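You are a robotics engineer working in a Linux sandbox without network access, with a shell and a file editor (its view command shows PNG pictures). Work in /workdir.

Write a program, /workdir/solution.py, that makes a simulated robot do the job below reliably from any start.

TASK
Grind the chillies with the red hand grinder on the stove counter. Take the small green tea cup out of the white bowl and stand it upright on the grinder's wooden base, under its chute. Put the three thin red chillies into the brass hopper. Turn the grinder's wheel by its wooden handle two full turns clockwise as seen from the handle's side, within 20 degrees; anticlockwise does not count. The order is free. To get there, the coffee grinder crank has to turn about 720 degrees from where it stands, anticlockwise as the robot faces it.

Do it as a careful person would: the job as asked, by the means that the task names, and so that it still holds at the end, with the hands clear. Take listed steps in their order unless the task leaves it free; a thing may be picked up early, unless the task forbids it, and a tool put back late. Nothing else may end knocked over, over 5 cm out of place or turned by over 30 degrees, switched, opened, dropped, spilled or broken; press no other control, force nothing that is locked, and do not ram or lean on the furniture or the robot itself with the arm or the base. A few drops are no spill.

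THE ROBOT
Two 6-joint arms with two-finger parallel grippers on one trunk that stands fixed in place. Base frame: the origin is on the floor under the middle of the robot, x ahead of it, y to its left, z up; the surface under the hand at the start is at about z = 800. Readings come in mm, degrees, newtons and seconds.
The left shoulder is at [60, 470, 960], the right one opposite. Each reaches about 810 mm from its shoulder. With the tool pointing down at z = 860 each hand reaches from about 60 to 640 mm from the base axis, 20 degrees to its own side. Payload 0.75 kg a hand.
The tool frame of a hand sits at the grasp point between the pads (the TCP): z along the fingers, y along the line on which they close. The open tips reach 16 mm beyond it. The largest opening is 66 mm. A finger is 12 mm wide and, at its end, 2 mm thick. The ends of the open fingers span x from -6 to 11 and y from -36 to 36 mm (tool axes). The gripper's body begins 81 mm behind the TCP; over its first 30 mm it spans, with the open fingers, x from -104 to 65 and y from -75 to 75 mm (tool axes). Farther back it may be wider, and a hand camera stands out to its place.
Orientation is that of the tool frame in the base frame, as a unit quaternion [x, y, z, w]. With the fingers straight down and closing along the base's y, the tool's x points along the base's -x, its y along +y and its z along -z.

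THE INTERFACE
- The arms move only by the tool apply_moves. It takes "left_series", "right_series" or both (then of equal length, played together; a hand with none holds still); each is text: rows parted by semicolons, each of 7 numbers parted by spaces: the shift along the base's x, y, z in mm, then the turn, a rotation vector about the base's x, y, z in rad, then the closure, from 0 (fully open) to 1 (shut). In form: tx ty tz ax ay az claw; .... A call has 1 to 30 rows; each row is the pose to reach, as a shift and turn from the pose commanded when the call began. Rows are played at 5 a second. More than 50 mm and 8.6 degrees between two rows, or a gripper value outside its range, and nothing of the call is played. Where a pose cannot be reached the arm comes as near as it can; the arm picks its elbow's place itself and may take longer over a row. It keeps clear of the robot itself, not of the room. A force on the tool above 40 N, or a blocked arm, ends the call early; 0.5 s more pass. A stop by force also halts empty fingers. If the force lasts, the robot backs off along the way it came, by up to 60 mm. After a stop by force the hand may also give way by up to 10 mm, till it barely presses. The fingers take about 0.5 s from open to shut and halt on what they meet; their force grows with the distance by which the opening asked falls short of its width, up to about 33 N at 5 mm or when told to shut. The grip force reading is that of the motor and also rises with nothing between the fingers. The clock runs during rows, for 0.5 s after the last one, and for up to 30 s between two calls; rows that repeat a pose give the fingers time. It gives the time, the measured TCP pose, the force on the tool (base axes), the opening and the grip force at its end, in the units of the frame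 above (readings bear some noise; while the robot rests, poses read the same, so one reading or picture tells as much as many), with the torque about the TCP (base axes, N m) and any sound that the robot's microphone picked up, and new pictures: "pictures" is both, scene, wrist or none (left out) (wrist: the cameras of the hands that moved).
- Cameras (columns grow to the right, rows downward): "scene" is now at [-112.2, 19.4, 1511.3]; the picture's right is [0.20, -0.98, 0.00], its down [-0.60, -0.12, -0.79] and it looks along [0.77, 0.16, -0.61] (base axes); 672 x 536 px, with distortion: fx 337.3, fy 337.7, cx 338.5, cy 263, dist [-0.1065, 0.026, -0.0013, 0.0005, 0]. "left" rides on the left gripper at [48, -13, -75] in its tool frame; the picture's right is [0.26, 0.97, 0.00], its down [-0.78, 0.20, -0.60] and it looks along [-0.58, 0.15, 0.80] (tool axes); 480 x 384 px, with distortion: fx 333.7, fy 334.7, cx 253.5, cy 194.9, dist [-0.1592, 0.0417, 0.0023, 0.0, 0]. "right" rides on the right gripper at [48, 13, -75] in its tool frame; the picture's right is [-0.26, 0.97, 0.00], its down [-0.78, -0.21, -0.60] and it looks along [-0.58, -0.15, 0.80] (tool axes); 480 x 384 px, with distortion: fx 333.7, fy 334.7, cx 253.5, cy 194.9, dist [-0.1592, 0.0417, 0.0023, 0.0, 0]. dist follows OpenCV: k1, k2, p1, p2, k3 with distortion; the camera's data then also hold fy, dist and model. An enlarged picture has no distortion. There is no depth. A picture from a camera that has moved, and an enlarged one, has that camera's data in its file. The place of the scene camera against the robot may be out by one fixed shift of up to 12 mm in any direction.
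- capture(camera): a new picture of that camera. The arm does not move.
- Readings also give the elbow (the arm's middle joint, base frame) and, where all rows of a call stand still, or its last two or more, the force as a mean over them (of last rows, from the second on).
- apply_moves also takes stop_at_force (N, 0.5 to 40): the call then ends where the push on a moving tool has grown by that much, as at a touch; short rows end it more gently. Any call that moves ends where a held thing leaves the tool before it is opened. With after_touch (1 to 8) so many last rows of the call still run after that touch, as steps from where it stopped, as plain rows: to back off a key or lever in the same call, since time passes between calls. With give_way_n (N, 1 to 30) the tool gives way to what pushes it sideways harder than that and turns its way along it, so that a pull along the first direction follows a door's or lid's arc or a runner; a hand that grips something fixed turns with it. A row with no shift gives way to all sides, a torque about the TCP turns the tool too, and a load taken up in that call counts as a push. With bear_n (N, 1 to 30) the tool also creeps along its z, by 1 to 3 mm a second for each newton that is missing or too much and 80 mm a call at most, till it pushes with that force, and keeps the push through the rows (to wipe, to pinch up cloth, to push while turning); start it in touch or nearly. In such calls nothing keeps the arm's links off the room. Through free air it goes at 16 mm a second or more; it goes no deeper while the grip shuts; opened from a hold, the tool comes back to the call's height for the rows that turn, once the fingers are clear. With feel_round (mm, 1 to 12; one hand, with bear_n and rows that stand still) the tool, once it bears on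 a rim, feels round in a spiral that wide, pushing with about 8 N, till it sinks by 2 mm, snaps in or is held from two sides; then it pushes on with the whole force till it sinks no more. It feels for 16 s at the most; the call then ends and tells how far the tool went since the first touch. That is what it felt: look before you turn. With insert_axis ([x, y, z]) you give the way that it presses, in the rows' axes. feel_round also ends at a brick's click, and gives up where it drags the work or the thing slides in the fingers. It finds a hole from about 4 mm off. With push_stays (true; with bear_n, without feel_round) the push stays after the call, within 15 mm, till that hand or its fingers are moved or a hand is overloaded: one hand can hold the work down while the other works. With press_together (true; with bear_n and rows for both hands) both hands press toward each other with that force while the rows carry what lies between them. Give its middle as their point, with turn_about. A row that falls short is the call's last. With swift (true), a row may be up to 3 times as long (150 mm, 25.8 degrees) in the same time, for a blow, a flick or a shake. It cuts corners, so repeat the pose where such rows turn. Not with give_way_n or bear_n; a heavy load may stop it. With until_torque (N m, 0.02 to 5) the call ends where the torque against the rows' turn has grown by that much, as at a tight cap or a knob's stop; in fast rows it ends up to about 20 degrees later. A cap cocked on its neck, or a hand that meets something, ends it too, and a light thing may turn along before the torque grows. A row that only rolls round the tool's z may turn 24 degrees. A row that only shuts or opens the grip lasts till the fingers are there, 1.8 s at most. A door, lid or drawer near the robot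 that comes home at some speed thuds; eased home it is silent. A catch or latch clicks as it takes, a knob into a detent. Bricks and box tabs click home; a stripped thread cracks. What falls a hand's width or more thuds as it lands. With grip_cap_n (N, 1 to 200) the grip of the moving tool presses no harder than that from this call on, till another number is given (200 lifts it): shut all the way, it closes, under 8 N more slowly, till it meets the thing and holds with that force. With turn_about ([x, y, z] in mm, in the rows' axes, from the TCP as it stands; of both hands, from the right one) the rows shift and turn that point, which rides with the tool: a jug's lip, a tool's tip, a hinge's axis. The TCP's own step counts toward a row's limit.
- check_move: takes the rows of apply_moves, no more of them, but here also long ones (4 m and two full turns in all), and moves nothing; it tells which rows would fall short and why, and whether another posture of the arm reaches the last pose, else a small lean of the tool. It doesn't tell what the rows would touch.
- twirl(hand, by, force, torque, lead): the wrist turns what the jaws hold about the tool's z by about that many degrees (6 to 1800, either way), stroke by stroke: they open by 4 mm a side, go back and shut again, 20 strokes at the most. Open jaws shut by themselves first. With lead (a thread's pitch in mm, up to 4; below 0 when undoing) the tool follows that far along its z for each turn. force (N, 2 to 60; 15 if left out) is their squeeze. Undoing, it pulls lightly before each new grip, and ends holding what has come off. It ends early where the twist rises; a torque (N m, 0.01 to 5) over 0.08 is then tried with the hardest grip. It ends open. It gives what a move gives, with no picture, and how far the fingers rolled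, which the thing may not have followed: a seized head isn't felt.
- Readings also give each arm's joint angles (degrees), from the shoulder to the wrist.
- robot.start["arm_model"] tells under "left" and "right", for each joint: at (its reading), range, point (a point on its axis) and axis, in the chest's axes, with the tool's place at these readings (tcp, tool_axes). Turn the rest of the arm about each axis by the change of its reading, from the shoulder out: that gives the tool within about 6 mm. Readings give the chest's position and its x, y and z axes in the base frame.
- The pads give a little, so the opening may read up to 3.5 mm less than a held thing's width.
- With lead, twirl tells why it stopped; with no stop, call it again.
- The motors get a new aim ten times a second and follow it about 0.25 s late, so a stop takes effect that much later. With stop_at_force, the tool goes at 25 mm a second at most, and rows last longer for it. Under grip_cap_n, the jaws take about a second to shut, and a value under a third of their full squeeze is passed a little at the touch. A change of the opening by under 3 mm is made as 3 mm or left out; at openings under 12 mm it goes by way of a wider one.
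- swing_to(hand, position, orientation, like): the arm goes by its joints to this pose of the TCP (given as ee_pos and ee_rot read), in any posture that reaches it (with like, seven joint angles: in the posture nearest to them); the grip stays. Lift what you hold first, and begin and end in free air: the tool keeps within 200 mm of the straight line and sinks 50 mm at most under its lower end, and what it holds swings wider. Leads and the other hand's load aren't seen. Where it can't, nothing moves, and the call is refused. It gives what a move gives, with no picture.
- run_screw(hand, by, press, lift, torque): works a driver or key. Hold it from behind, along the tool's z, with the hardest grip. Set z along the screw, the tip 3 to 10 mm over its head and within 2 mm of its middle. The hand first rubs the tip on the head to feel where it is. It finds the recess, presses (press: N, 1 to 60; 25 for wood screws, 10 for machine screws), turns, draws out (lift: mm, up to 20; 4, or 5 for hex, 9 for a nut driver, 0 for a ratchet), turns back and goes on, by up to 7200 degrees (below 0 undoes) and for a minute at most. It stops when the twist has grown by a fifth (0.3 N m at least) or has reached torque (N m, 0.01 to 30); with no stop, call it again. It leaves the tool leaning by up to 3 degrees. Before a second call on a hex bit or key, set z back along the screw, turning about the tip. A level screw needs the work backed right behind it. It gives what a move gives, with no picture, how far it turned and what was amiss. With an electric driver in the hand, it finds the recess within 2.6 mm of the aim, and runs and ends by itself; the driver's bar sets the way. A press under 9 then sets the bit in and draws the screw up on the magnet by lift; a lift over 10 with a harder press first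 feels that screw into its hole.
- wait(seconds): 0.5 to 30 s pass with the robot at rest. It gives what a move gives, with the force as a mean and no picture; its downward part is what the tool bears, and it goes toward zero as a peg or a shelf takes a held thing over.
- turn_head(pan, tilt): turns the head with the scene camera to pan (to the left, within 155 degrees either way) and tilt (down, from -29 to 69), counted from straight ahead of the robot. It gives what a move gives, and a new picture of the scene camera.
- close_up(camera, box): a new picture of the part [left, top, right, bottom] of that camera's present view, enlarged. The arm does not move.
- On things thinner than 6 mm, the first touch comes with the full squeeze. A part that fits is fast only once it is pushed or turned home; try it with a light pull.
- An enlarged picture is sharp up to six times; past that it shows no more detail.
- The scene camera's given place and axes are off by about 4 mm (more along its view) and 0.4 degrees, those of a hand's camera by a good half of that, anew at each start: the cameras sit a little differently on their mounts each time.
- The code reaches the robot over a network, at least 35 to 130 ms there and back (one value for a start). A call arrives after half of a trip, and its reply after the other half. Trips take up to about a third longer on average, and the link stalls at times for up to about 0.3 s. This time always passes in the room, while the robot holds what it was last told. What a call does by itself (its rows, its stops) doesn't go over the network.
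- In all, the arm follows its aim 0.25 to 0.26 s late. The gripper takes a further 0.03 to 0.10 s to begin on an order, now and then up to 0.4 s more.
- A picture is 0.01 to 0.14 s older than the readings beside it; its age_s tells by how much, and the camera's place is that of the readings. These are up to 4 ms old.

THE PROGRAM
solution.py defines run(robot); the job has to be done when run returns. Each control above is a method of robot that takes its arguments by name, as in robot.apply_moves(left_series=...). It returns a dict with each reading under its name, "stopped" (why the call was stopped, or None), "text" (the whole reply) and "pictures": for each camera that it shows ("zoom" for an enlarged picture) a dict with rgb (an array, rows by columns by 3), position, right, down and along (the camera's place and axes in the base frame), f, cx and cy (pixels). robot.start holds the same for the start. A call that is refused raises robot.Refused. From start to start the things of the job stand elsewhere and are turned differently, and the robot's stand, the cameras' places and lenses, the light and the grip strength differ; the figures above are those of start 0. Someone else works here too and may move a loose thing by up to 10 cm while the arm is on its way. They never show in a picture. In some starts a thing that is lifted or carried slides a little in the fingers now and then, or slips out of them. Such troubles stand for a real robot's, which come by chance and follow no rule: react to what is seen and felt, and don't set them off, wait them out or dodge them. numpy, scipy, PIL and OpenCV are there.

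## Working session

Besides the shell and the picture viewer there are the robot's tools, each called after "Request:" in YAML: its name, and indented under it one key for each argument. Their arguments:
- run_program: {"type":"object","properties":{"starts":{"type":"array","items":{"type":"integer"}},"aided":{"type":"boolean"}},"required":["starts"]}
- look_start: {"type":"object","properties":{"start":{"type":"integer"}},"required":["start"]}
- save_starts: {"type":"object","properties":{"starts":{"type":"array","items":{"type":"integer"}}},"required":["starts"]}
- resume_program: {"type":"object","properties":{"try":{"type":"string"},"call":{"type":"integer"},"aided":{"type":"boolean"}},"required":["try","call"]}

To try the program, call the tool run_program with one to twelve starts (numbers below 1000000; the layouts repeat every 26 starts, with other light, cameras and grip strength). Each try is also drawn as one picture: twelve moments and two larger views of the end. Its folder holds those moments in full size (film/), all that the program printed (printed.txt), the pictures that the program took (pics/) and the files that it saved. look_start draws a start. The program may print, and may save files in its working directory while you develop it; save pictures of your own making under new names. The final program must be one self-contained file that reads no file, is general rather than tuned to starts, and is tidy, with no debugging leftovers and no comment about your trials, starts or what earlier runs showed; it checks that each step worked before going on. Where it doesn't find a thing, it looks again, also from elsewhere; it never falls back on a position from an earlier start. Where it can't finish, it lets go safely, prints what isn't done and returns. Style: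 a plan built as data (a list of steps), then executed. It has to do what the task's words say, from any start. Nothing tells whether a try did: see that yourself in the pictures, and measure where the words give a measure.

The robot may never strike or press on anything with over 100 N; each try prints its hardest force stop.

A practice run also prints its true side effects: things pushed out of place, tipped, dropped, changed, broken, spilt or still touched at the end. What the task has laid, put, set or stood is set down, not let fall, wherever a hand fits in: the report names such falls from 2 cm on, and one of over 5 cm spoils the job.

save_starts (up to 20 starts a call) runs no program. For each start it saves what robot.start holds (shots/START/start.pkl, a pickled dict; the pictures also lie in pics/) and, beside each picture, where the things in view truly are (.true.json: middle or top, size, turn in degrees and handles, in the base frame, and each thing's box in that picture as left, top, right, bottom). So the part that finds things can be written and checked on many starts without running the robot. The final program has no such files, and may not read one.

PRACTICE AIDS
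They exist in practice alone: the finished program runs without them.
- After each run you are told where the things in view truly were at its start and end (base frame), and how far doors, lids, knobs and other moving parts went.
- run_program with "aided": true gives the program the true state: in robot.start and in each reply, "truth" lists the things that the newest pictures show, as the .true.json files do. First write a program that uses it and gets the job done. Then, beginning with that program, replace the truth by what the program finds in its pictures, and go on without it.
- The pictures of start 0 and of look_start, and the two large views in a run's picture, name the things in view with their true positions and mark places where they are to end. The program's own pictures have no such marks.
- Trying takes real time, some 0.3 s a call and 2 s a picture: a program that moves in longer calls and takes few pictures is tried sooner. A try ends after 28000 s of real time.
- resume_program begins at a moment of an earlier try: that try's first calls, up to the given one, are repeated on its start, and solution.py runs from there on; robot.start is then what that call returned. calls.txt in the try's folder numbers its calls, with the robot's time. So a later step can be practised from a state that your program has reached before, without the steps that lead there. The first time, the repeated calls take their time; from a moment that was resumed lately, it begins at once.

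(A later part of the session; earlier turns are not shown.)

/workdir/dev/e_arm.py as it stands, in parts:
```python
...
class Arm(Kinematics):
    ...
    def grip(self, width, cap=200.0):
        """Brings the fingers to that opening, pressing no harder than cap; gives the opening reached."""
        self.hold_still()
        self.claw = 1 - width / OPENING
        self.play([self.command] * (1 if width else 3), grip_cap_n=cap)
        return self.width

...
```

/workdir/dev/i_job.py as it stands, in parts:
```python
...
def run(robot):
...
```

```bash
cd /workdir; cat > lg.sh <<'E'
for d in /workdir/runs/$1*; do echo "== $d"; grep -a "TROUBLE\|STOP\|SOUND\|Error\|plan\|read_wheel\|END\|grip.*(0, [56789])\|grip.*(0, 18)" $d/log.txt | sed 's/ < run.*//; s/tool z.*to/to/; s/  */ /g' | cut -c1-${2:-150}; done
E
sh lg.sh 013
```

```text
== /workdir/runs/013_start19
 10 1 plan_cup right 4.6 4.0 to [470.5 119.2 818. ] 
 30 50 grip ('right', (0, 18), 58.9) (4s)
 38 67 plan_chilli [ 447.8 -202.7 804.5] left 15.8 [50, 0, -18, 20, 0, 32] None (7s)
 51 112 TROUBLE the left arm does not reach that far < line < go < touch_counter < take_chilli < feed_chilli
 51 112 plan_chilli [ 447.8 -202.7 804.5] right 1.3 [0, 180, -9, 0, 0, 32] [352.3 -17.1 804.5] (23s)
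 60 158 grip ('right', (0, 5), 6.1) (7s)
 66 171 plan_chilli [352.3 -17.1 804.5] left 2.8 [20, 180, -18, 0, 0, 32] None 
 76 196 grip ('left', (0, 5), 7.8) (7s)
 85 214 plan_chilli [499. -30.9 804.5] left 7.3 [30, 0, -9, 10, 25, 32] None 
 94 231 grip ('left', (0, 5), 0.0) (7s)
 94 231 TROUBLE the fingers hold nothing < check < take_chilli < feed_chilli
 95 232 grip ('left', (0, 5), 0.0) 
 99 244 plan_chilli [530.9 345.6 804.5] left 6.6 [-30, 180, 0, 0, 0, 32] None 
108 264 grip ('left', (0, 5), 6.1) (7s)
125 285 plan_chilli [501. -29.4 804.5] left 8.0 [30, 0, -9, 10, 25, 32] None 
134 307 grip ('left', (0, 5), 6.5) (8s)
152 348 TROUBLE the wheel's handle is not to be seen < read_wheel < turn_wheel
155 352 read_wheel 0.0 (12s)
155 352 plan 77 L40:30/195 L130:15/285 L220:0/45 L280:30/135 L380:30/180 L480:15/255 L570:0/30 L640:30/135 L720:30/180 
243 562 read_wheel 715.0 (11s)
243 562 END
== /workdir/runs/013_start20
 37 65 plan_cup left 0.5 1.1 to [127.2 815.1 818. ] 
 39 73 TROUBLE the cup is no longer there < take_cup < stand_cup
 59 108 plan_cup left 0.8 0.9 to [127.2 815.1 818. ] 
 75 131 grip ('left', (0, 18), 59.3) (5s)
 76 132 TROUBLE there is no free way for the left arm < route < move < leave_cup < stand_cup
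 77 137 grip ('left', (0, 18), 59.3) (14s)
 87 166 plan_chilli [ 9.8 776.5 804.5] left 3.6 [-10, 0, -9, 0, 0, 32] None (6s)
 94 185 grip ('left', (0, 5), 7.4) (5s)
111 204 TROUBLE no hand can take the chilli to the hopper < plan_chilli < take_chilli < feed_chilli
111 204 TROUBLE no hand can take the chilli to the hopper < plan_chilli < take_chilli < feed_chilli
111 204 TROUBLE no hand can take the chilli to the hopper < plan_chilli < take_chilli < feed_chilli
111 204 TROUBLE no hand can take the chilli to the hopper < plan_chilli < take_chilli < feed_chilli
111 204 TROUBLE no hand can take the chilli to the hopper < plan_chilli < take_chilli < feed_chilli
111 204 TROUBLE no hand can take the chilli to the hopper < plan_chilli < take_chilli < feed_chilli
111 204 TROUBLE no hand can take the chilli to the hopper < plan_chilli < take_chilli < feed_chilli
111 204 TROUBLE no hand can take the chilli to the hopper < plan_chilli < take_chilli < feed_chilli
111 204 TROUBLE no hand can take the chilli to the hopper < plan_chilli < take_chilli < feed_chilli
111 204 TROUBLE no hand can take the chilli to the hopper < plan_chilli < take_chilli < feed_chilli
111 204 TROUBLE no hand can take the chilli to the hopper < plan_chilli < take_chilli < feed_chilli
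111 204 TROUBLE no hand can take the chilli to the hopper < plan_chilli < take_chilli < feed_chilli
111 204 TROUBLE no hand can take the chilli to the hopper < plan_chilli < take_chilli < feed_chilli
111 204 TROUBLE no hand can take the chilli to the hopper < plan_chilli < take_chilli < feed_chilli
111 204 TROUBLE no hand can take the chilli to the hopper < plan_chilli < take_chilli < feed_chilli
111 204 TROUBLE no hand can take the chilli to the hopper < plan_chilli < take_chilli < feed_chilli
111 204 TROUBLE no hand can take the chilli to the hopper < plan_chilli < take_chilli < feed_chilli
112 204 read_wheel -134.5 (24s)
112 204 plan 48 L-14:30/225 L95:45/15 L225:30/135 L345:30/225 L455:45/15 L585:30/135 
117 235 TROUBLE the fingers did not close on the handle < stroke < turn_wheel
121 241 STOP apply_moves t: 240.9 | left_ee_pos: [230.2, 905.6, 990.6] | left_ee_rot: [0.263, 0.761, 0.333, -0.491] | left_force: [6.9, 5.9, 0.0] | le
121 241 TROUBLE the left arm was stopped: stopped in row 14 (left hand): the force on the tool passed its limit at 40 N (the readings are from after t
124 244 STOP apply_moves t: 243.8 | left_ee_pos: [233.7, 899.1, 991.2] | left_ee_rot: [0.374, 0.734, 0.25, -0.508] | left_force: [-2.8, -1.9, 2.8] | l
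124 244 TROUBLE the left arm was stopped: stopped in row 6 (left hand): the force on the tool passed its limit at 40 N (the readings are from after th
127 247 STOP apply_moves t: 246.8 | left_ee_pos: [235.5, 889.4, 1011.9] | left_ee_rot: [0.482, 0.688, 0.181, -0.511] | left_force: [0.9, 0.6, 1.6] | l
127 247 TROUBLE the left arm was stopped: stopped in row 6 (left hand): the force on the tool passed its limit at 40 N (the readings are from after th
128 247 read_wheel -189.3 
128 247 plan 48 L-39:45/210 L10:60/330 L110:0/30 L240:30/150 L340:30/225 L450:0/0 L585:30/135 
132 256 TROUBLE the grinder has been moved < stroke < turn_wheel
134 258 read_wheel -266.0 
134 258 plan 51 L-136:30/135 L-16:30/225 L93:15/0 L223:30/135 L343:30/225 L453:15/0 L585:30/135 
203 446 read_wheel 584.7 
203 446 END
== /workdir/runs/013_start4
 10 1 plan_cup right 5.5 6.2 to [458.2 42.7 818. ] 
 29 46 grip ('right', (0, 18), 55.7) 
 39 68 plan_chilli [ 572.1 -300.7 804.5] right 5.9 [-30, 180, 0, -10, 0, 32] [ 390.2 -107. 804.5] (10s)
 46 93 grip ('right', (0, 5), 5.8) (8s)
 53 110 plan_chilli [ 529.8 -184.2 804.5] right 18.3 [20, 180, -18, 0, 0, 32] None 
 62 129 grip ('right', (0, 5), 8.3) (7s)
 71 145 plan_chilli [546. 264.3 804.5] left 10.0 [10, 180, -18, 0, 0, 32] None 
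 88 190 grip ('left', (0, 5), 22.2) (13s)
 88 190 TROUBLE the fingers hold nothing < check < take_chilli < feed_chilli
 89 191 grip ('left', (0, 5), 20.6) 
 91 194 plan_chilli [ 390.2 -107. 804.5] left 10.9 [30, 180, -18, 0, 0, 32] None 
100 211 grip ('left', (0, 5), 8.3) (7s)
118 236 plan_chilli [546.2 264.5 804.5] left 10.0 [10, 180, -18, 0, 0, 32] None 
127 254 grip ('left', (0, 5), 9.0) (7s)
136 269 TROUBLE the left arm does not reach that far < line < go < drop_chilli < feed_chilli
137 269 read_wheel -1.5 
137 269 plan 49 R168:75/180 R218:60/150 R298:45/180 R488:90/345 R578:60/150 R648:45/180 R718:60/195 
216 473 read_wheel 714.9 
216 473 END
== /workdir/runs/013_start7
 26 28 plan_cup right 3.6 9.4 to [414.4 -25. 818. ] 
 29 37 TROUBLE the cup has been moved < take_cup < stand_cup
 29 37 plan_cup right 1.6 1.4 to [351. 80.3 800. ] (22s)
 38 76 grip ('right', (0, 18), 54.5) (5s)
 47 99 plan_cup left 0.9 1.0 to [414.4 -25. 818. ] 
 66 147 grip ('left', (0, 18), 56.8) (5s)
 74 161 plan_chilli [ 505.1 -313. 804.5] right 3.1 [0, 180, -18, 0, 0, 32] None (5s)
 82 184 grip ('right', (0, 5), 8.2) (6s)
 91 200 plan_chilli [ 523.3 -252.9 804.5] right 5.7 [0, 180, 0, 0, 0, 32] None 
 99 217 grip ('right', (0, 5), 5.9) (8s)
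108 234 plan_chilli [456.8 103.6 804.5] right 11.3 [-40, 180, -9, 10, 0, 32] None 
117 252 grip ('right', (0, 5), 5.3) (6s)
123 265 STOP apply_moves t: 265.1 | left_ee_pos: [294.4, 470.2, 1158.2] | left_ee_rot: [-0.002, 1.0, 0.001, -0.003] | left_force: [0.1, 0.5, -0.5] | l
123 265 TROUBLE the right arm was stopped: stopped in row 8 (right hand): the held thing left the tool; the commanded pose is now the measured one < p
125 267 grip ('right', (0, 5), 0.0) (4s)
152 325 TROUBLE it is nowhere to be seen < search < take_chilli < feed_chilli
175 377 plan_chilli [ 672.1 -615.4 804.5] right 13.2 [10, 0, -9, 10, 0, 32] None 
180 393 TROUBLE the chilli has been moved < take_chilli < feed_chilli
211 479 TROUBLE it is nowhere to be seen < search < take_chilli < feed_chilli
235 542 TROUBLE it is nowhere to be seen < search < take_chilli < feed_chilli
266 615 TROUBLE it is nowhere to be seen < search < take_chilli < feed_chilli
292 680 TROUBLE it is nowhere to be seen < search < take_chilli < feed_chilli
320 745 TROUBLE it is nowhere to be seen < search < take_chilli < feed_chilli
349 821 TROUBLE it is nowhere to be seen < search < take_chilli < feed_chilli
382 904 TROUBLE it is nowhere to be seen < search < take_chilli < feed_chilli
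406 964 TROUBLE it is nowhere to be seen < search < take_chilli < feed_chilli
439 1048 TROUBLE it is nowhere to be seen < search < take_chilli < feed_chilli
462 1098 TROUBLE it is nowhere to be seen < search < take_chilli < feed_chilli
495 1181 TROUBLE it is nowhere to be seen < search < take_chilli < feed_chilli
519 1242 TROUBLE it is nowhere to be seen < search < take_chilli < feed_chilli
549 1315 TROUBLE it is nowhere to be seen < search < take_chilli < feed_chilli
550 1315 read_wheel -0.6 
550 1315 plan 24 R129:30/0 R319:75/180 R519:75/180 R719:75/180 
603 1478 read_wheel 716.7 
603 1478 END
```

```bash
cd /workdir; sed -n 1,60p runs/013_start20/log.txt | grep -v settle | cut -c1-170 | head -42; echo; sed -n 1,50p runs/013_start19/log.txt | grep "survey\|find_ch\|look\|route" | cut -c1-200 | head -24
```

```text
  9     1 find_cup False None 
  9     1 find_chillies ['[  9.8 776.5] 134 True'] 
  9     1 survey [127.1 867.1 800. ] 0.1 lift -2.1 jars [array([  -2.3, 1085. ,  800. ])] bowl None (10s)
 10     1 check_grinder False [127.1 867.1 800. ] 0.1 (6s)
 16     1 find_cup False None 
 16     1 route 4 
 19    13 look left sightings 1 err [ 0.6 -2.5 -0.4  0.1 -0.1 -0.1 -0.7 -0.3  1.2] nudge [ 0. -0. -0.] 
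 19    13 route 4 
 22    25 look left sightings 2 err [ 9.1 -3.7 -0.1  0.3  0.2  0.  -2.3  0.   1.9] nudge [ 0.1 -0.1 -0.7] 
 22    25 route 1 
 24    30 look left sightings 3 err [ 9.2 -3.7 -1.6  0.5 -0.1  0.2 -2.1  0.2  2.1] nudge [ 0.3 -0.1 -0.1] 
 24    30 route 3 
 27    42 look left sightings 4 err [ 9.2 -3.7 -1.1  0.5  0.   0.1 -2.2  0.3  2.1] nudge [-0.1 -0.1  0.3] 
 27    42 find_cup False None 
 27    42 route 2 
 29    47 look left sightings 5 err [ 9.2 -4.2 -2.2  0.5 -0.2  0.  -2.2  0.3  2.2] nudge [0.1 0.  0.6] 
 29    47 find_cup False None 
 29    47 route 1 
 32    58 look left sightings 6 err [ 9.1 -4.3 -2.   0.5 -0.2  0.  -2.2  0.3  2.2] nudge [-0.1 -0.   0.4] 
 32    58 find_cup False None 
 32    58 route 1 
 36    65 look left sightings 7 err [ 9.  -4.4 -2.4  0.6 -0.2 -0.  -2.3  0.4  2.3] nudge [-0.1  0.1  0.2] 
 37    65 find_cup True [ 294.  1032.2  814. ] 
 37    65 plan_cup left 0.5 1.1 tool z [-48.   76.  -43.8] x [ 23.4 -37.1 -89.9] to [127.2 815.1 818. ] 
 37    65 route 2 
 39    73 look left sightings 7 err [ 9.  -4.4 -2.4  0.6 -0.2 -0.  -2.3  0.4  2.3] nudge [-0.1  0.1  0.2] 
 39    73 find_cup False [ 294.  1032.2  814. ] 
 39    73 TROUBLE the cup is no longer there < take_cup < stand_cup < run < run < <module> < _run_code
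 39    73 route 1 
 43    82 check_grinder False [127.1 867.1 800. ] 0.1 
 49    82 find_cup False None 
 49    82 route 1 
 51    87 look left sightings 8 err [ 9.  -4.5 -2.3  0.6 -0.2 -0.  -2.3  0.4  2.2] nudge [-0.1 -0.3  0.1] 
 51    87 find_cup False None 
 51    87 route 2 
 53    92 look left sightings 9 err [ 9.  -4.5 -2.5  0.6 -0.2 -0.  -2.3  0.4  2.2] nudge [0.1 0.1 0.3] 
 53    92 find_cup False None 
 53    92 route 1 
 56   104 look left sightings 10 err [ 8.9 -4.5 -2.4  0.6 -0.2 -0.  -2.3  0.4  2.2] nudge [-0.3  0.1  0.2] 
 56   104 find_cup False None 
 56   104 route 1 
 58   108 look left sightings 11 err [ 9.  -4.4 -2.2  0.5 -0.2 -0.  -2.3  0.4  2.2] nudge [-0.1  0.7 -0.1] 

 10     1 find_chillies ['[499.  -30.9] -61 True', '[ 447.8 -202.7] -71 True', '[519.6 351.5] 150 False'] 
 10     1 survey [442.3 162.9 800. ] 32.9 lift -10.6 jars [array([688.1, 215.4, 800. ])] bowl [636.  -79.6 800. ] (20s)
 10     1 route 1 
 13    14 look right sightings 1 err [ 5.8  5.7  1.8  0.3  0.2  0.1 -0.8  0.5  1.6] nudge [0. 0. 0.] 
 13    14 route 1 
 15    20 look right sightings 2 err [ 5.4  5.1  1.8  0.4  0.2  0.  -0.8  0.6  1.8] nudge [-0.1  0.   0.4] 
 15    20 route 1 
 18    31 look right sightings 3 err [ 5.9  7.2 -1.   0.2 -0.  -0.1 -0.8  1.1  1.7] nudge [-0.5 -0.2  0.1] 
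 18    31 route 1 
 20    37 look right sightings 4 err [ 6.2  9.9  0.8 -0.   0.2 -0.2 -0.9  1.1  1.5] nudge [ 0.4  0.3 -0.7] 
 24    42 look right sightings 4 err [ 6.2  9.9  0.8 -0.   0.2 -0.2 -0.9  1.1  1.5] nudge [ 0.4  0.3 -0.7] 
 31    52 route 2 
 33    57 look right sightings 5 err [ 6.7  9.5  0.2  0.   0.1 -0.  -0.9  1.1  1.5] nudge [-0.2 -0.2 -0.1] 
 38    67 look right sightings 6 err [ 7.4  9.4 -0.7  0.1 -0.1  0.2 -0.9  1.1  1.5] nudge [-0.1 -0.6 -0. ] 
 38    67 route 1 
 39    81 route 1 
 42    86 look left sightings 1 err [-0.3  6.3  3.  -0.6 -0.1 -0.1  2.4  0.4 -1.3] nudge [-0.  0.  0.] 
 42    86 route 1 
 44    92 look left sightings 2 err [ 2.2  7.   5.  -0.7  0.1  0.1  2.2  0.2 -1.4] nudge [0.3 0.2 0.1] 
 44    92 route 1 
 46    95 look left sightings 3 err [ 3.2  7.7  2.5 -0.7  0.  -0.1  2.1  0.7 -1.3] nudge [-0.1  0.3 -0.1] 
 46    95 route 4 
 49   109 look left sightings 4 err [ 4.3  8.3  2.2 -0.7 -0.1  0.1  2.1  0.7 -1.4] nudge [-0.1  0.2 -0. ] 
 51   112 route 2 
```

View /workdir/runs/013_start19/film.png

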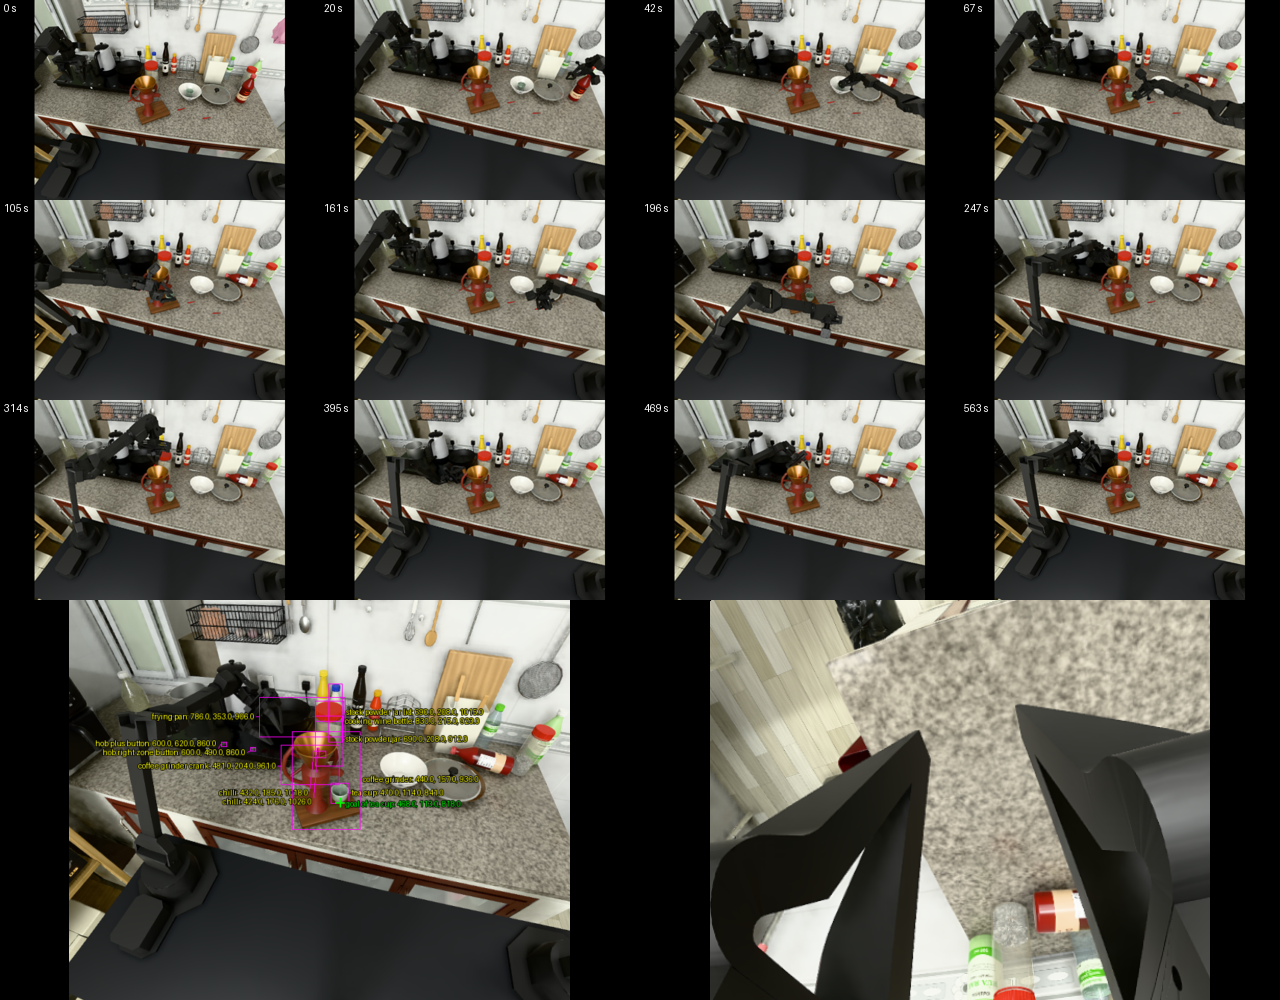

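```bash
cd /workdir; ls; wc -l dev/*.py; cat mk.sh; cat dev/a_head.py dev/b_view.py dev/c_things.py
```

```text
__pycache__
dev
ed.py
lg.sh
m0.png
m1.png
mk.sh
o1.txt
o2.txt
pics
res10.pkl
res4.pkl
runs
sheet.py
shots
solution.py
start0
t1.py
t10.py
t11.py
t12.py
t13.py
t14.py
t2.py
t3.py
t4.py
t5.py
t6.py
t7.py
t8.py
t9.py
    65 dev/a_head.py
   149 dev/b_view.py
   247 dev/c_things.py
   251 dev/d_loose.py
   250 dev/e_arm.py
    29 dev/explore1.py
    21 dev/explore2.py
    16 dev/explore3.py
    31 dev/explore4.py
    35 dev/explore5.py
    16 dev/explore6.py
   297 dev/f_world.py
   152 dev/g_scene.py
   242 dev/h_plan.py
   380 dev/i_job.py
    36 dev/kin.py
    24 dev/load.py
    19 dev/only_crank.py
    61 dev/zdebug.py
  2321 total
cd /workdir; cat dev/[a-z]_*.py > solution.py; [ "$1" = final ] || cat dev/zdebug.py >> solution.py; [ -z "$2" ] || cat dev/$2 >> solution.py; python3 -m py_compile solution.py
import cv2
import numpy as np
from scipy import ndimage
from scipy.optimize import least_squares
from scipy.spatial.transform import Rotation

COUNTER = 800.0
UP = np.array([0.0, 0.0, 1.0])
HANDS = ("right", "left")


class Trouble(Exception):
    """A step did not come out as it should."""


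# ---------------------------------------------------------------- geometry

def turn(axis, degrees):
    """Rotation matrices about axis 0, 1 or 2, for one angle or an array of them."""
    a = np.radians(degrees)
    i, j = (axis + 1) % 3, (axis + 2) % 3
    m = np.zeros(np.shape(a) + (3, 3))
    m[..., axis, axis] = 1
    m[..., i, i] = m[..., j, j] = np.cos(a)
    m[..., j, i] = np.sin(a)
    m[..., i, j] = -np.sin(a)
    return m


def pointing(heading, tilt, roll):
    """Tool axes for fingers that lean by tilt from straight down, toward heading."""
    return turn(2, heading) @ turn(1, 180.0 - np.asarray(tilt)) @ turn(2, roll)


def rotvec(matrix):
    return Rotation.from_matrix(matrix).as_rotvec()


def rotmat(vector):
    return Rotation.from_rotvec(vector).as_matrix()


def wrap(degrees):
    return (degrees + 180.0) % 360.0 - 180.0


def norm(v):
    return np.linalg.norm(v, axis=-1)


def bearing(v):
    return np.degrees(np.arctan2(v[..., 1], v[..., 0]))


def grid(*axes):
    """All combinations of the given values, as one flat array for each."""
    return [g.ravel().astype(float) for g in np.meshgrid(*axes, indexing="ij")]


def ring(centre, radius, count, axis=2):
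    a = np.arange(count) * 2 * np.pi / count
    p = np.zeros((count, 3))
    p[:, (axis + 1) % 3], p[:, (axis + 2) % 3] = np.cos(a), np.sin(a)
    return np.asarray(centre, float) + radius * p


# ---------------------------------------------------------------- cameras

class View:
    """A picture together with its camera's place and lens."""

    def __init__(self, picture, arm=None):
        self.arm = arm
        self.rgb = np.ascontiguousarray(picture["rgb"])
        self.position = np.array(picture["position"], float)
        self.axes = Rotation.from_matrix(
            np.array([picture[k] for k in ("right", "down", "along")])).as_matrix()
        self.focal = np.array([picture["f"], picture.get("fy", picture["f"])])
        self.centre = np.array([picture["cx"], picture["cy"]])
        self.dist = np.array(picture.get("dist", np.zeros(5)), float)
        self.size = np.array(self.rgb.shape[1::-1])

    def project(self, points, position=None, axes=None):
        position = self.position if position is None else position
        d = (points - position) @ (self.axes if axes is None else axes).T
        depth = np.maximum(d[..., 2], 1e-3)
        x, y = d[..., 0] / depth, d[..., 1] / depth
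        k1, k2, p1, p2, k3 = self.dist
        r = np.minimum(x * x + y * y, 2.2)
        g = 1 + r * (k1 + r * (k2 + r * k3))
        xy = np.clip(x * y, -2, 2)
        u = x * g + 2 * p1 * xy + p2 * (r + 2 * np.minimum(x * x, r))
        v = y * g + 2 * p2 * xy + p1 * (r + 2 * np.minimum(y * y, r))
        return np.clip(np.stack([u, v], -1) * self.focal + self.centre, -9e3, 9e3)

    def inside(self, pixels, margin=1):
        return ((pixels >= margin) & (pixels <= self.size - 1 - margin)).all(-1)

    def rays(self, pixels):
        flat = (np.asarray(pixels, float).reshape(-1, 1, 2) - self.centre) / self.focal
        xy = cv2.undistortPointsIter(flat, np.eye(3), self.dist, None, None, (3, 20, 1e-7))
        xy = xy.reshape(np.shape(pixels))
        return np.concatenate([xy, np.ones_like(xy[..., :1])], -1) @ self.axes

    def on_level(self, pixels, height):
        """Where the rays of these pixels meet the level plane at that height."""
        r = self.rays(pixels)
        return self.position + r * ((height - self.position[2]) / np.minimum(r[..., 2:], -1e-3))

    def sample(self, image, pixels):
        p = np.asarray(pixels, np.float32)
        return cv2.remap(image, p[..., 0], p[..., 1], cv2.INTER_LINEAR, borderMode=cv2.BORDER_REPLICATE)

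    def balanced(self):
        """The picture with its colour cast removed and the grey counter scaled to 1."""
        rgb = self.rgb.astype(np.float32) + 2
        soft = cv2.GaussianBlur(rgb, (0, 0), 2)[::4, ::4].reshape(-1, 3)
        soft = soft[(soft.min(1) > 45) & (soft.max(1) < 245) & (soft.max(1) < 1.5 * soft.min(1))]
        return rgb / (np.median(soft, axis=0) if len(soft) > 200 else np.float32(140))


def grain(rgb):
    """The stone's speckle: brightness without shading and without sensor noise."""
    g = np.log(cv2.cvtColor(rgb, cv2.COLOR_RGB2GRAY).astype(np.float32) + 10)
    return cv2.GaussianBlur(g, (0, 0), 1.0) - cv2.GaussianBlur(g, (0, 0), 5.0)


def level_grid(corner, shape, step=1.0):
    x, y = np.meshgrid(np.arange(shape[1]) * step + corner[0], np.arange(shape[0]) * step + corner[1])
    return np.stack([x, y, np.full_like(x, COUNTER)], -1)


class CounterMap:
    """The counter's top seen from above, one pixel a millimetre.

    Its speckle tells where a hand's camera truly is."""

    HALF = 16

    def __init__(self, centre, reach=620):
        self.corner = np.round(centre[:2]) - reach
        self.rgb = np.zeros((2 * reach, 2 * reach, 3), np.uint8)
        self.known = np.zeros(self.rgb.shape[:2], bool)
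        self.grain = None

    def add(self, view):
        pixels = view.project(level_grid(self.corner, self.known.shape))
        rgb = view.sample(view.rgb, pixels)
        fresh = view.inside(pixels, 2) & (~self.known | (self.rgb.max(-1) < 60))
        self.rgb[fresh] = rgb[fresh]
        self.known |= fresh
        self.grain = grain(self.rgb)

    def matches(self, view, search):
        """Pairs of a pixel of the view and the spot of the counter that it shows."""
        half, height = self.HALF, view.position[2] - COUNTER
        reach = int(np.clip(3.2 * height, 150, 420))
        low = np.clip((view.position[:2] - self.corner - reach).astype(int), 0, None)
        high = np.minimum(low + 2 * reach, self.known.shape[::-1])
        if (high - low).min() < 4 * half or height < 20:
            return np.zeros((0, 2)), np.zeros((0, 3))
        spots = level_grid(self.corner + low, (high - low)[::-1])
        pixels = view.project(spots)
        rgb = view.sample(cv2.GaussianBlur(view.rgb, (0, 0), 0.7), pixels)
        bare = view.inside(pixels) & (rgb.min(-1) > 0.5 * rgb.max(-1)) & (rgb.max(-1) > 42)
        bare &= norm(spots - view.position) < 3.6 * height
        whole = cv2.erode(bare.astype(np.uint8), np.ones((2 * half + 3,) * 2, np.uint8), borderValue=0)
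        stride = max(6, int(np.sqrt(whole.sum() / 220)))
        seen, found = grain(rgb), []
        for row, col in np.argwhere(whole[::stride, ::stride]) * stride:
            c, r = low + (col, row) - half - search
            span = 2 * (half + search) + 1
            area = self.grain[max(r, 0):r + span, max(c, 0):c + span]
            if area.shape != (span, span) or not self.known[r + span // 2, c + span // 2]:
                continue
            patch = seen[row - half:row + half + 1, col - half:col + half + 1]
            score = cv2.matchTemplate(area, patch, cv2.TM_CCOEFF_NORMED)
            _, best, _, (i, j) = cv2.minMaxLoc(score)
            if best > 0.55 and 0 < i < 2 * search and 0 < j < 2 * search:
                shift = [i + peak(score[j, i - 1:i + 2]) - search, j + peak(score[j - 1:j + 2, i]) - search, 0]
                found.append([*pixels[row, col], *(spots[row, col] + shift)])
        found = np.array(found).reshape(-1, 5)
        return found[:, :2], found[:, 2:]

    def locate(self, view, search=45):
        """Moves the view to where the speckle says it is; gives the covariance, or None."""
        first, covariance = (view.position, view.axes), None
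        for window in (search, 10, 4):
            pixels, spots = self.matches(view, window)
            if len(spots) >= 14:
                _, good = cv2.findHomography(view.on_level(pixels, COUNTER)[:, :2], spots[:, :2], cv2.RANSAC, 2.5)
                good = np.zeros(len(spots), bool) if good is None else good.ravel() > 0
                pixels, spots = pixels[good], spots[good]
            if len(spots) < 14:
                view.position, view.axes = first
                return None

            def moved(x):
                return view.position + x[:3], view.axes @ rotmat(np.radians(x[3:])).T

            def misfit(x):
                return np.r_[(view.project(spots, *moved(x)) - pixels).ravel(), x / 30]

            fit = least_squares(misfit, np.zeros(6), loss="soft_l1")
            view.position, view.axes = moved(fit.x)
            covariance = np.linalg.inv(fit.jac.T @ fit.jac) * max(4.0, len(spots) / 12)
        return covariance


def peak(three):
    """How far a parabola's top lies from the middle of three samples."""
    bend = three[0] - 2 * three[1] + three[2]
    return 0.5 * (three[0] - three[2]) / bend if bend < 0 else 0.0


# ---------------------------------------------------------------- shapes

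def to_segment(points, a, b):
    a, ab = np.asarray(a, float), np.subtract(b, a)
    t = np.clip((points - a) @ ab / (ab @ ab), 0, 1)
    return norm(points - a - t[..., None] * ab)


def to_block(*gaps):
    """Signed distance to a solid from the distances to its pairs of faces."""
    g = np.stack(gaps, -1)
    return norm(np.maximum(g, 0)) + np.minimum(g.max(-1), 0)


def to_drum(points, centre, radius, top):
    """Signed distance to an upright cylinder that stands on the counter."""
    return to_block(norm(points[..., :2] - centre[:2]) - radius, points[..., 2] - top)


class Lathe:
    """Signed distance to an upright turned shape, given by its (radius, height) outline."""

    def __init__(self, outline):
        solid = np.zeros((900, 500), np.uint8)
        cv2.fillPoly(solid, [np.int32(2 * np.array(outline) + (0, 100))], 1)
        self.table = (ndimage.distance_transform_edt(1 - solid) - ndimage.distance_transform_edt(solid)) / 2

    def __call__(self, points):
        r, z = 2 * norm(points[..., :2]), 2 * points[..., 2] + 100
        r_in, z_in = np.minimum(r, 499), np.clip(z, 0, 899)
        return self.table[(z_in + 0.5).astype(int), (r_in + 0.5).astype(int)] + np.hypot(r - r_in, z - z_in) / 4


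def side_lines(a, b, radius_a, radius_b, eye, count):
    """Points and directions along the two sides of a cone as seen from eye."""
    a, b = np.asarray(a, float), np.asarray(b, float)
    length = norm(b - a)
    axis = (b - a) / length
    sight = eye - a
    across = sight - (sight @ axis) * axis
    c = (radius_a + (radius_b - radius_a) * (sight @ axis) / length) / norm(across)
    if abs(c) > 0.9:
        return np.zeros((0, 6))
    u = across / norm(across)
    t, lines = (np.arange(count)[:, None] + 0.5) / count, []
    for side in (1, -1):
        n = c * u + side * np.sqrt(1 - c * c) * np.cross(axis, u)
        p, q = a + radius_a * n, b + radius_b * n
        lines.append(np.c_[p + t * (q - p), np.tile((q - p) / norm(q - p), (count, 1))])
    return np.vstack(lines)


def ring_line(centre, radius, count):
    p = ring(centre, radius, count)
    return np.c_[p, np.cross(UP, p - centre) / radius]


def tint(view):
    """Hue in degrees, saturation and brightness of a view."""
    hsv = cv2.cvtColor(cv2.GaussianBlur(view.balanced(), (0, 0), 0.6), cv2.COLOR_RGB2HSV)
    return wrap(hsv[..., 0]), hsv[..., 1], hsv[..., 2]


def fit_edges(view, outline, guess, spread, windows=(12, 6, 3, 3), shade=0.25):
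    """Refines the numbers of a model until its outline lies on the picture's edges.

    outline(numbers) gives rows of a point and a direction, and which of them can be seen.
    Gives the numbers and the share of the outline that met an edge."""
    log = np.log(cv2.GaussianBlur(view.rgb, (0, 0), 0.7).astype(np.float32) + 14)
    colour = log - (1 - shade) * log.mean(-1, keepdims=True)
    numbers, share = np.array(guess, float), 0.0
    for window in windows:
        lines, seen = outline(numbers)
        pixels = view.project(lines[:, :3])
        along = view.project(lines[:, :3] + 0.5 * lines[:, 3:]) - pixels
        normal = along[:, ::-1] * (1, -1) / (norm(along)[:, None] + 1e-9)
        seen = seen & view.inside(pixels, 3)
        if seen.sum() < 10:
            return numbers, 0.0
        steps = np.arange(-2 * window - 2, 2 * window + 3) / 2
        strip = pixels[:, None] + steps[:, None] * normal[:, None]
        side = normal[:, None, ::-1] * (1.2, -1.2)
        profile = sum(view.sample(colour, strip + k * side) for k in (-1, 0, 1)) / 3
        slope = norm(profile[:, 2:] - profile[:, :-2])
        score = slope * np.exp(-0.5 * (steps[1:-1] / window) ** 2)
        best = score[:, 1:-1].argmax(1) + 1
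        offset = steps[1:-1][best] + np.clip([peak(s[i - 1:i + 2]) for s, i in zip(slope, best)], -1, 1) / 2
        strong = seen & (slope[np.arange(len(best)), best] > 0.035)
        target = pixels + offset[:, None] * normal

        def misfit(x):
            moved = outline(x, False)[0][:, :3]
            if len(moved) != len(lines):
                moved = lines[:, :3]
            gap = ((view.project(moved) - target) * normal).sum(1)[strong]
            return np.r_[gap, (x - guess) / spread]

        fit = least_squares(misfit, numbers, loss="cauchy", f_scale=max(0.7, window / 5), max_nfev=12)
        numbers, share = fit.x, (np.abs(fit.fun[:-len(guess)]) < 1.5).sum() / seen.sum()
    return numbers, share


# ---------------------------------------------------------------- the grinder

class Grinder:
    """The grinder. Its own x points along the handle, its -y along the chute."""

    BASE = np.array([70.0, 100.0, 18.0])
    COLUMN = np.array([0.0, 30.0, 0.0])
    BODY = [(40, 18), (21, 52), (21, 130), (42, 140), (42, 176), (28, 190)]
    THROAT, RIM = (25.0, 191.0), (58.0, 271.0)
    CHUTE = [(0, -5, 154), (0, -39, 149), (0, -53, 138)]
    CUP_SPOT = np.array([0.0, -52.0, 18.0])
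    HUB, CRANK = np.array([56.0, 30.0, 162.0]), 85.0
    HANDLE = [(64, 7.5), (85, 11.5), (115, 11.5), (127, 7.5)]
    ROUNDED = 0.99
    SHAPE = Lathe([(0, 18)] + BODY + [THROAT, RIM, (55, 271), (26, 202), (0, 202)])

    def __init__(self, x, y, yaw, angle=0.0):
        self.origin, self.yaw, self.angle = np.array([x, y, COUNTER]), yaw, angle
        self.axes = turn(2, yaw)

    def world(self, points):
        return self.origin + np.asarray(points, float) @ self.axes.T

    def local(self, points):
        return (points - self.origin) @ self.axes

    def crank(self, angle, x):
        """The handle's axis at x, in own axes. The angle counts clockwise from the handle's side."""
        a = np.radians(angle)
        x, a = np.broadcast_arrays(x, a)
        return np.stack([x, self.HUB[1] - self.CRANK * np.cos(a), self.HUB[2] + self.CRANK * np.sin(a)], -1)

    def to_handle(self, p, angle):
        d = p - self.crank(angle, 96.0)
        return to_block(norm(d[..., 1:]) - 12, np.abs(d[..., 0]) - 32)

    def to_frame(self, p):
        """Distance of points in own axes to all that does not turn."""
        d = np.minimum(self.SHAPE(p - self.COLUMN), to_block(*np.moveaxis(np.abs(p) - self.BASE, -1, 0)))
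        for a, b in zip(self.CHUTE, self.CHUTE[1:]):
            d = np.minimum(d, to_segment(p, a, b) - 13.5)
        return d

    def to_wheel(self, p, solid=True):
        d = p - self.HUB
        r = norm(d[..., 1:]) - self.CRANK
        return np.hypot(np.maximum(r, 0) if solid else r, d[..., 0]) - 7.5

    def distance(self, points, handle=True):
        p = self.local(points)
        d = np.minimum(self.to_frame(p), self.to_wheel(p))
        return np.minimum(d, self.to_handle(p, self.angle)) if handle else d

    def hides(self, points, eye, margin=-0.8, start=5.0, solid=False):
        """Which of the points the grinder hides from eye."""
        sight = eye - points
        steps = np.arange(start, 420, 3.0)[:, None] / norm(sight)[:, None, None]
        p = self.local(points[:, None] + np.minimum(steps, 1) * sight[:, None])
        d = np.minimum(np.minimum(self.to_frame(p), self.to_wheel(p, solid)), self.to_handle(p, self.angle))
        return d.min(1) < margin

    def handle_lines(self, eye):
        return np.vstack([side_lines(self.crank(self.angle, x0), self.crank(self.angle, x1), r0, r1, eye, 6)
                          for (x0, r0), (x1, r1) in zip(self.HANDLE, self.HANDLE[1:])])

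    def outline(self, eye, check=True):
        """The edges that stand out in a picture taken from eye."""
        e = self.local(eye)
        parts = [ring_line(self.COLUMN + UP * self.RIM[1], self.RIM[0], 48),
                 ring_line(self.COLUMN + UP * self.BODY[0][1], self.BODY[0][0], 24)]
        for (r0, z0), (r1, z1) in [self.BODY[1:3], self.BODY[3:5], (self.THROAT, self.RIM)]:
            parts.append(side_lines(self.COLUMN + UP * z0, self.COLUMN + UP * z1, r0, r1, e, 8))
        for axis, side in ((0, 1), (0, -1), (1, 1), (1, -1)):
            line = np.zeros((20, 6))
            line[:, axis], line[:, 4 - axis] = side * self.BASE[axis], 1
            line[:, 1 - axis] = np.linspace(-0.92, 0.92, 20) * self.BASE[1 - axis]
            line[:, 2] = 0.8 if side * e[axis] > self.BASE[axis] else self.BASE[2] - 0.8
            parts.append(line)
        rim = ring(self.HUB, self.CRANK - 0.7, 36, axis=0)
        along = np.cross([1, 0, 0], rim - self.HUB) / self.CRANK
        out = np.cross(along, e - rim)
        parts += [np.c_[rim + side * 7 * out / norm(out)[:, None], along] for side in (1, -1)]
        lines = np.vstack(parts)
        seen = ~self.hides(self.world(lines[:, :3]), eye) if check else None
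        return np.c_[self.world(self.ROUNDED * lines[:, :3]), lines[:, 3:] @ self.axes.T], seen


def grinder_colours(view):
    """How red, how brassy and how wooden each pixel is."""
    hue, sat, val = tint(view)
    rich = np.clip((sat - 0.3) / 0.2, 0, 1) * (val > 0.08)
    return (rich * (hue > -15) * (hue < 13), rich * (hue > 17) * (hue < 50),
            rich * (hue > 12) * (hue < 36) * (val < 1.6))


def spot_grinder(view):
    """A first guess at the grinder's place and turn from its colours, or None."""
    red, brass, wood = grinder_colours(view)
    plain = 1 - np.maximum(red, brass)

    def share(image, points):
        pixels = view.project(points)
        return (view.sample(image, pixels) * view.inside(pixels)).mean(-1)

    x, y = grid(np.arange(-700, 1000, 8), np.arange(-1200, 1200, 8))
    feet = np.c_[x, y, np.full_like(x, COUNTER)]
    pixels = view.project(feet + UP * 255)
    inside = view.inside(pixels)
    feet = feet[inside][brass[tuple(np.int32(pixels[inside]).T[::-1])] > 0.3][:30000]
    if not len(feet):
        return None
    hopper = np.vstack([ring(UP * 271, 48, 12), ring(UP * 235, 30, 6)])
    body = np.vstack([ring(UP * 150, 26, 6), ring(UP * 25, 20, 6), [UP * 70, UP * 100]])
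    score = share(brass, feet[:, None] + hopper) + share(red, feet[:, None] + body)
    score += 0.5 * share(plain, feet[:, None] + ring(UP * 271, 70, 16))
    bx, by = grid([-60, -30, 0, 30, 60], [-90, -65, -40, 70, 90])
    board = np.c_[bx, by, np.full_like(bx, 18)]
    around = np.array([(s * 88, v, 9) for s in (1, -1) for v in (-90, -45, 0, 45, 90)]
                      + [(v, s * 120, 9) for s in (1, -1) for v in (-60, -20, 20, 60)], float)
    wheel = ring(Grinder.HUB, Grinder.CRANK, 20, axis=0)
    yaws = np.arange(-180, 180, 4.0)
    best = (0.0, None)
    for i in np.argsort(-score)[:14]:
        def at(points):
            return feet[i] + (points - Grinder.COLUMN) @ turn(2, yaws).transpose(0, 2, 1)
        fit = score[i] + share(wood, at(board)) + share(1 - wood, at(around)) + 0.7 * share(red, at(wheel))
        k = fit.argmax()
        if fit[k] > best[0]:
            best = (fit[k], Grinder(*at(np.zeros((1, 3)))[k, 0, :2], yaws[k]))
    return best[1] if best[0] > 3.3 else None


def fit_grinder(view, hidden, guess, lift=0.01):
    """The grinder fitted to a picture, how much too low the camera's height reads, and the quality."""
    def outline(n, check=True):
        lines, seen = Grinder(*n[:3], guess.angle).outline(view.position + UP * n[3], check)
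        lines[:, 2] -= n[3]
        return lines, check and seen & (view.sample(hidden, view.project(lines[None, :, :3]))[0] == 0)

    scale = view.focal[0] / norm(view.position - guess.origin)
    windows = [int(np.clip(w * scale, 3, 22)) for w in (14, 8, 4, 2, 2)]
    n, share = fit_edges(view, outline, [*guess.origin[:2], guess.yaw, 0], np.array([30, 30, 15, lift]), windows)
    return Grinder(*n[:3], guess.angle), n[3], share
```

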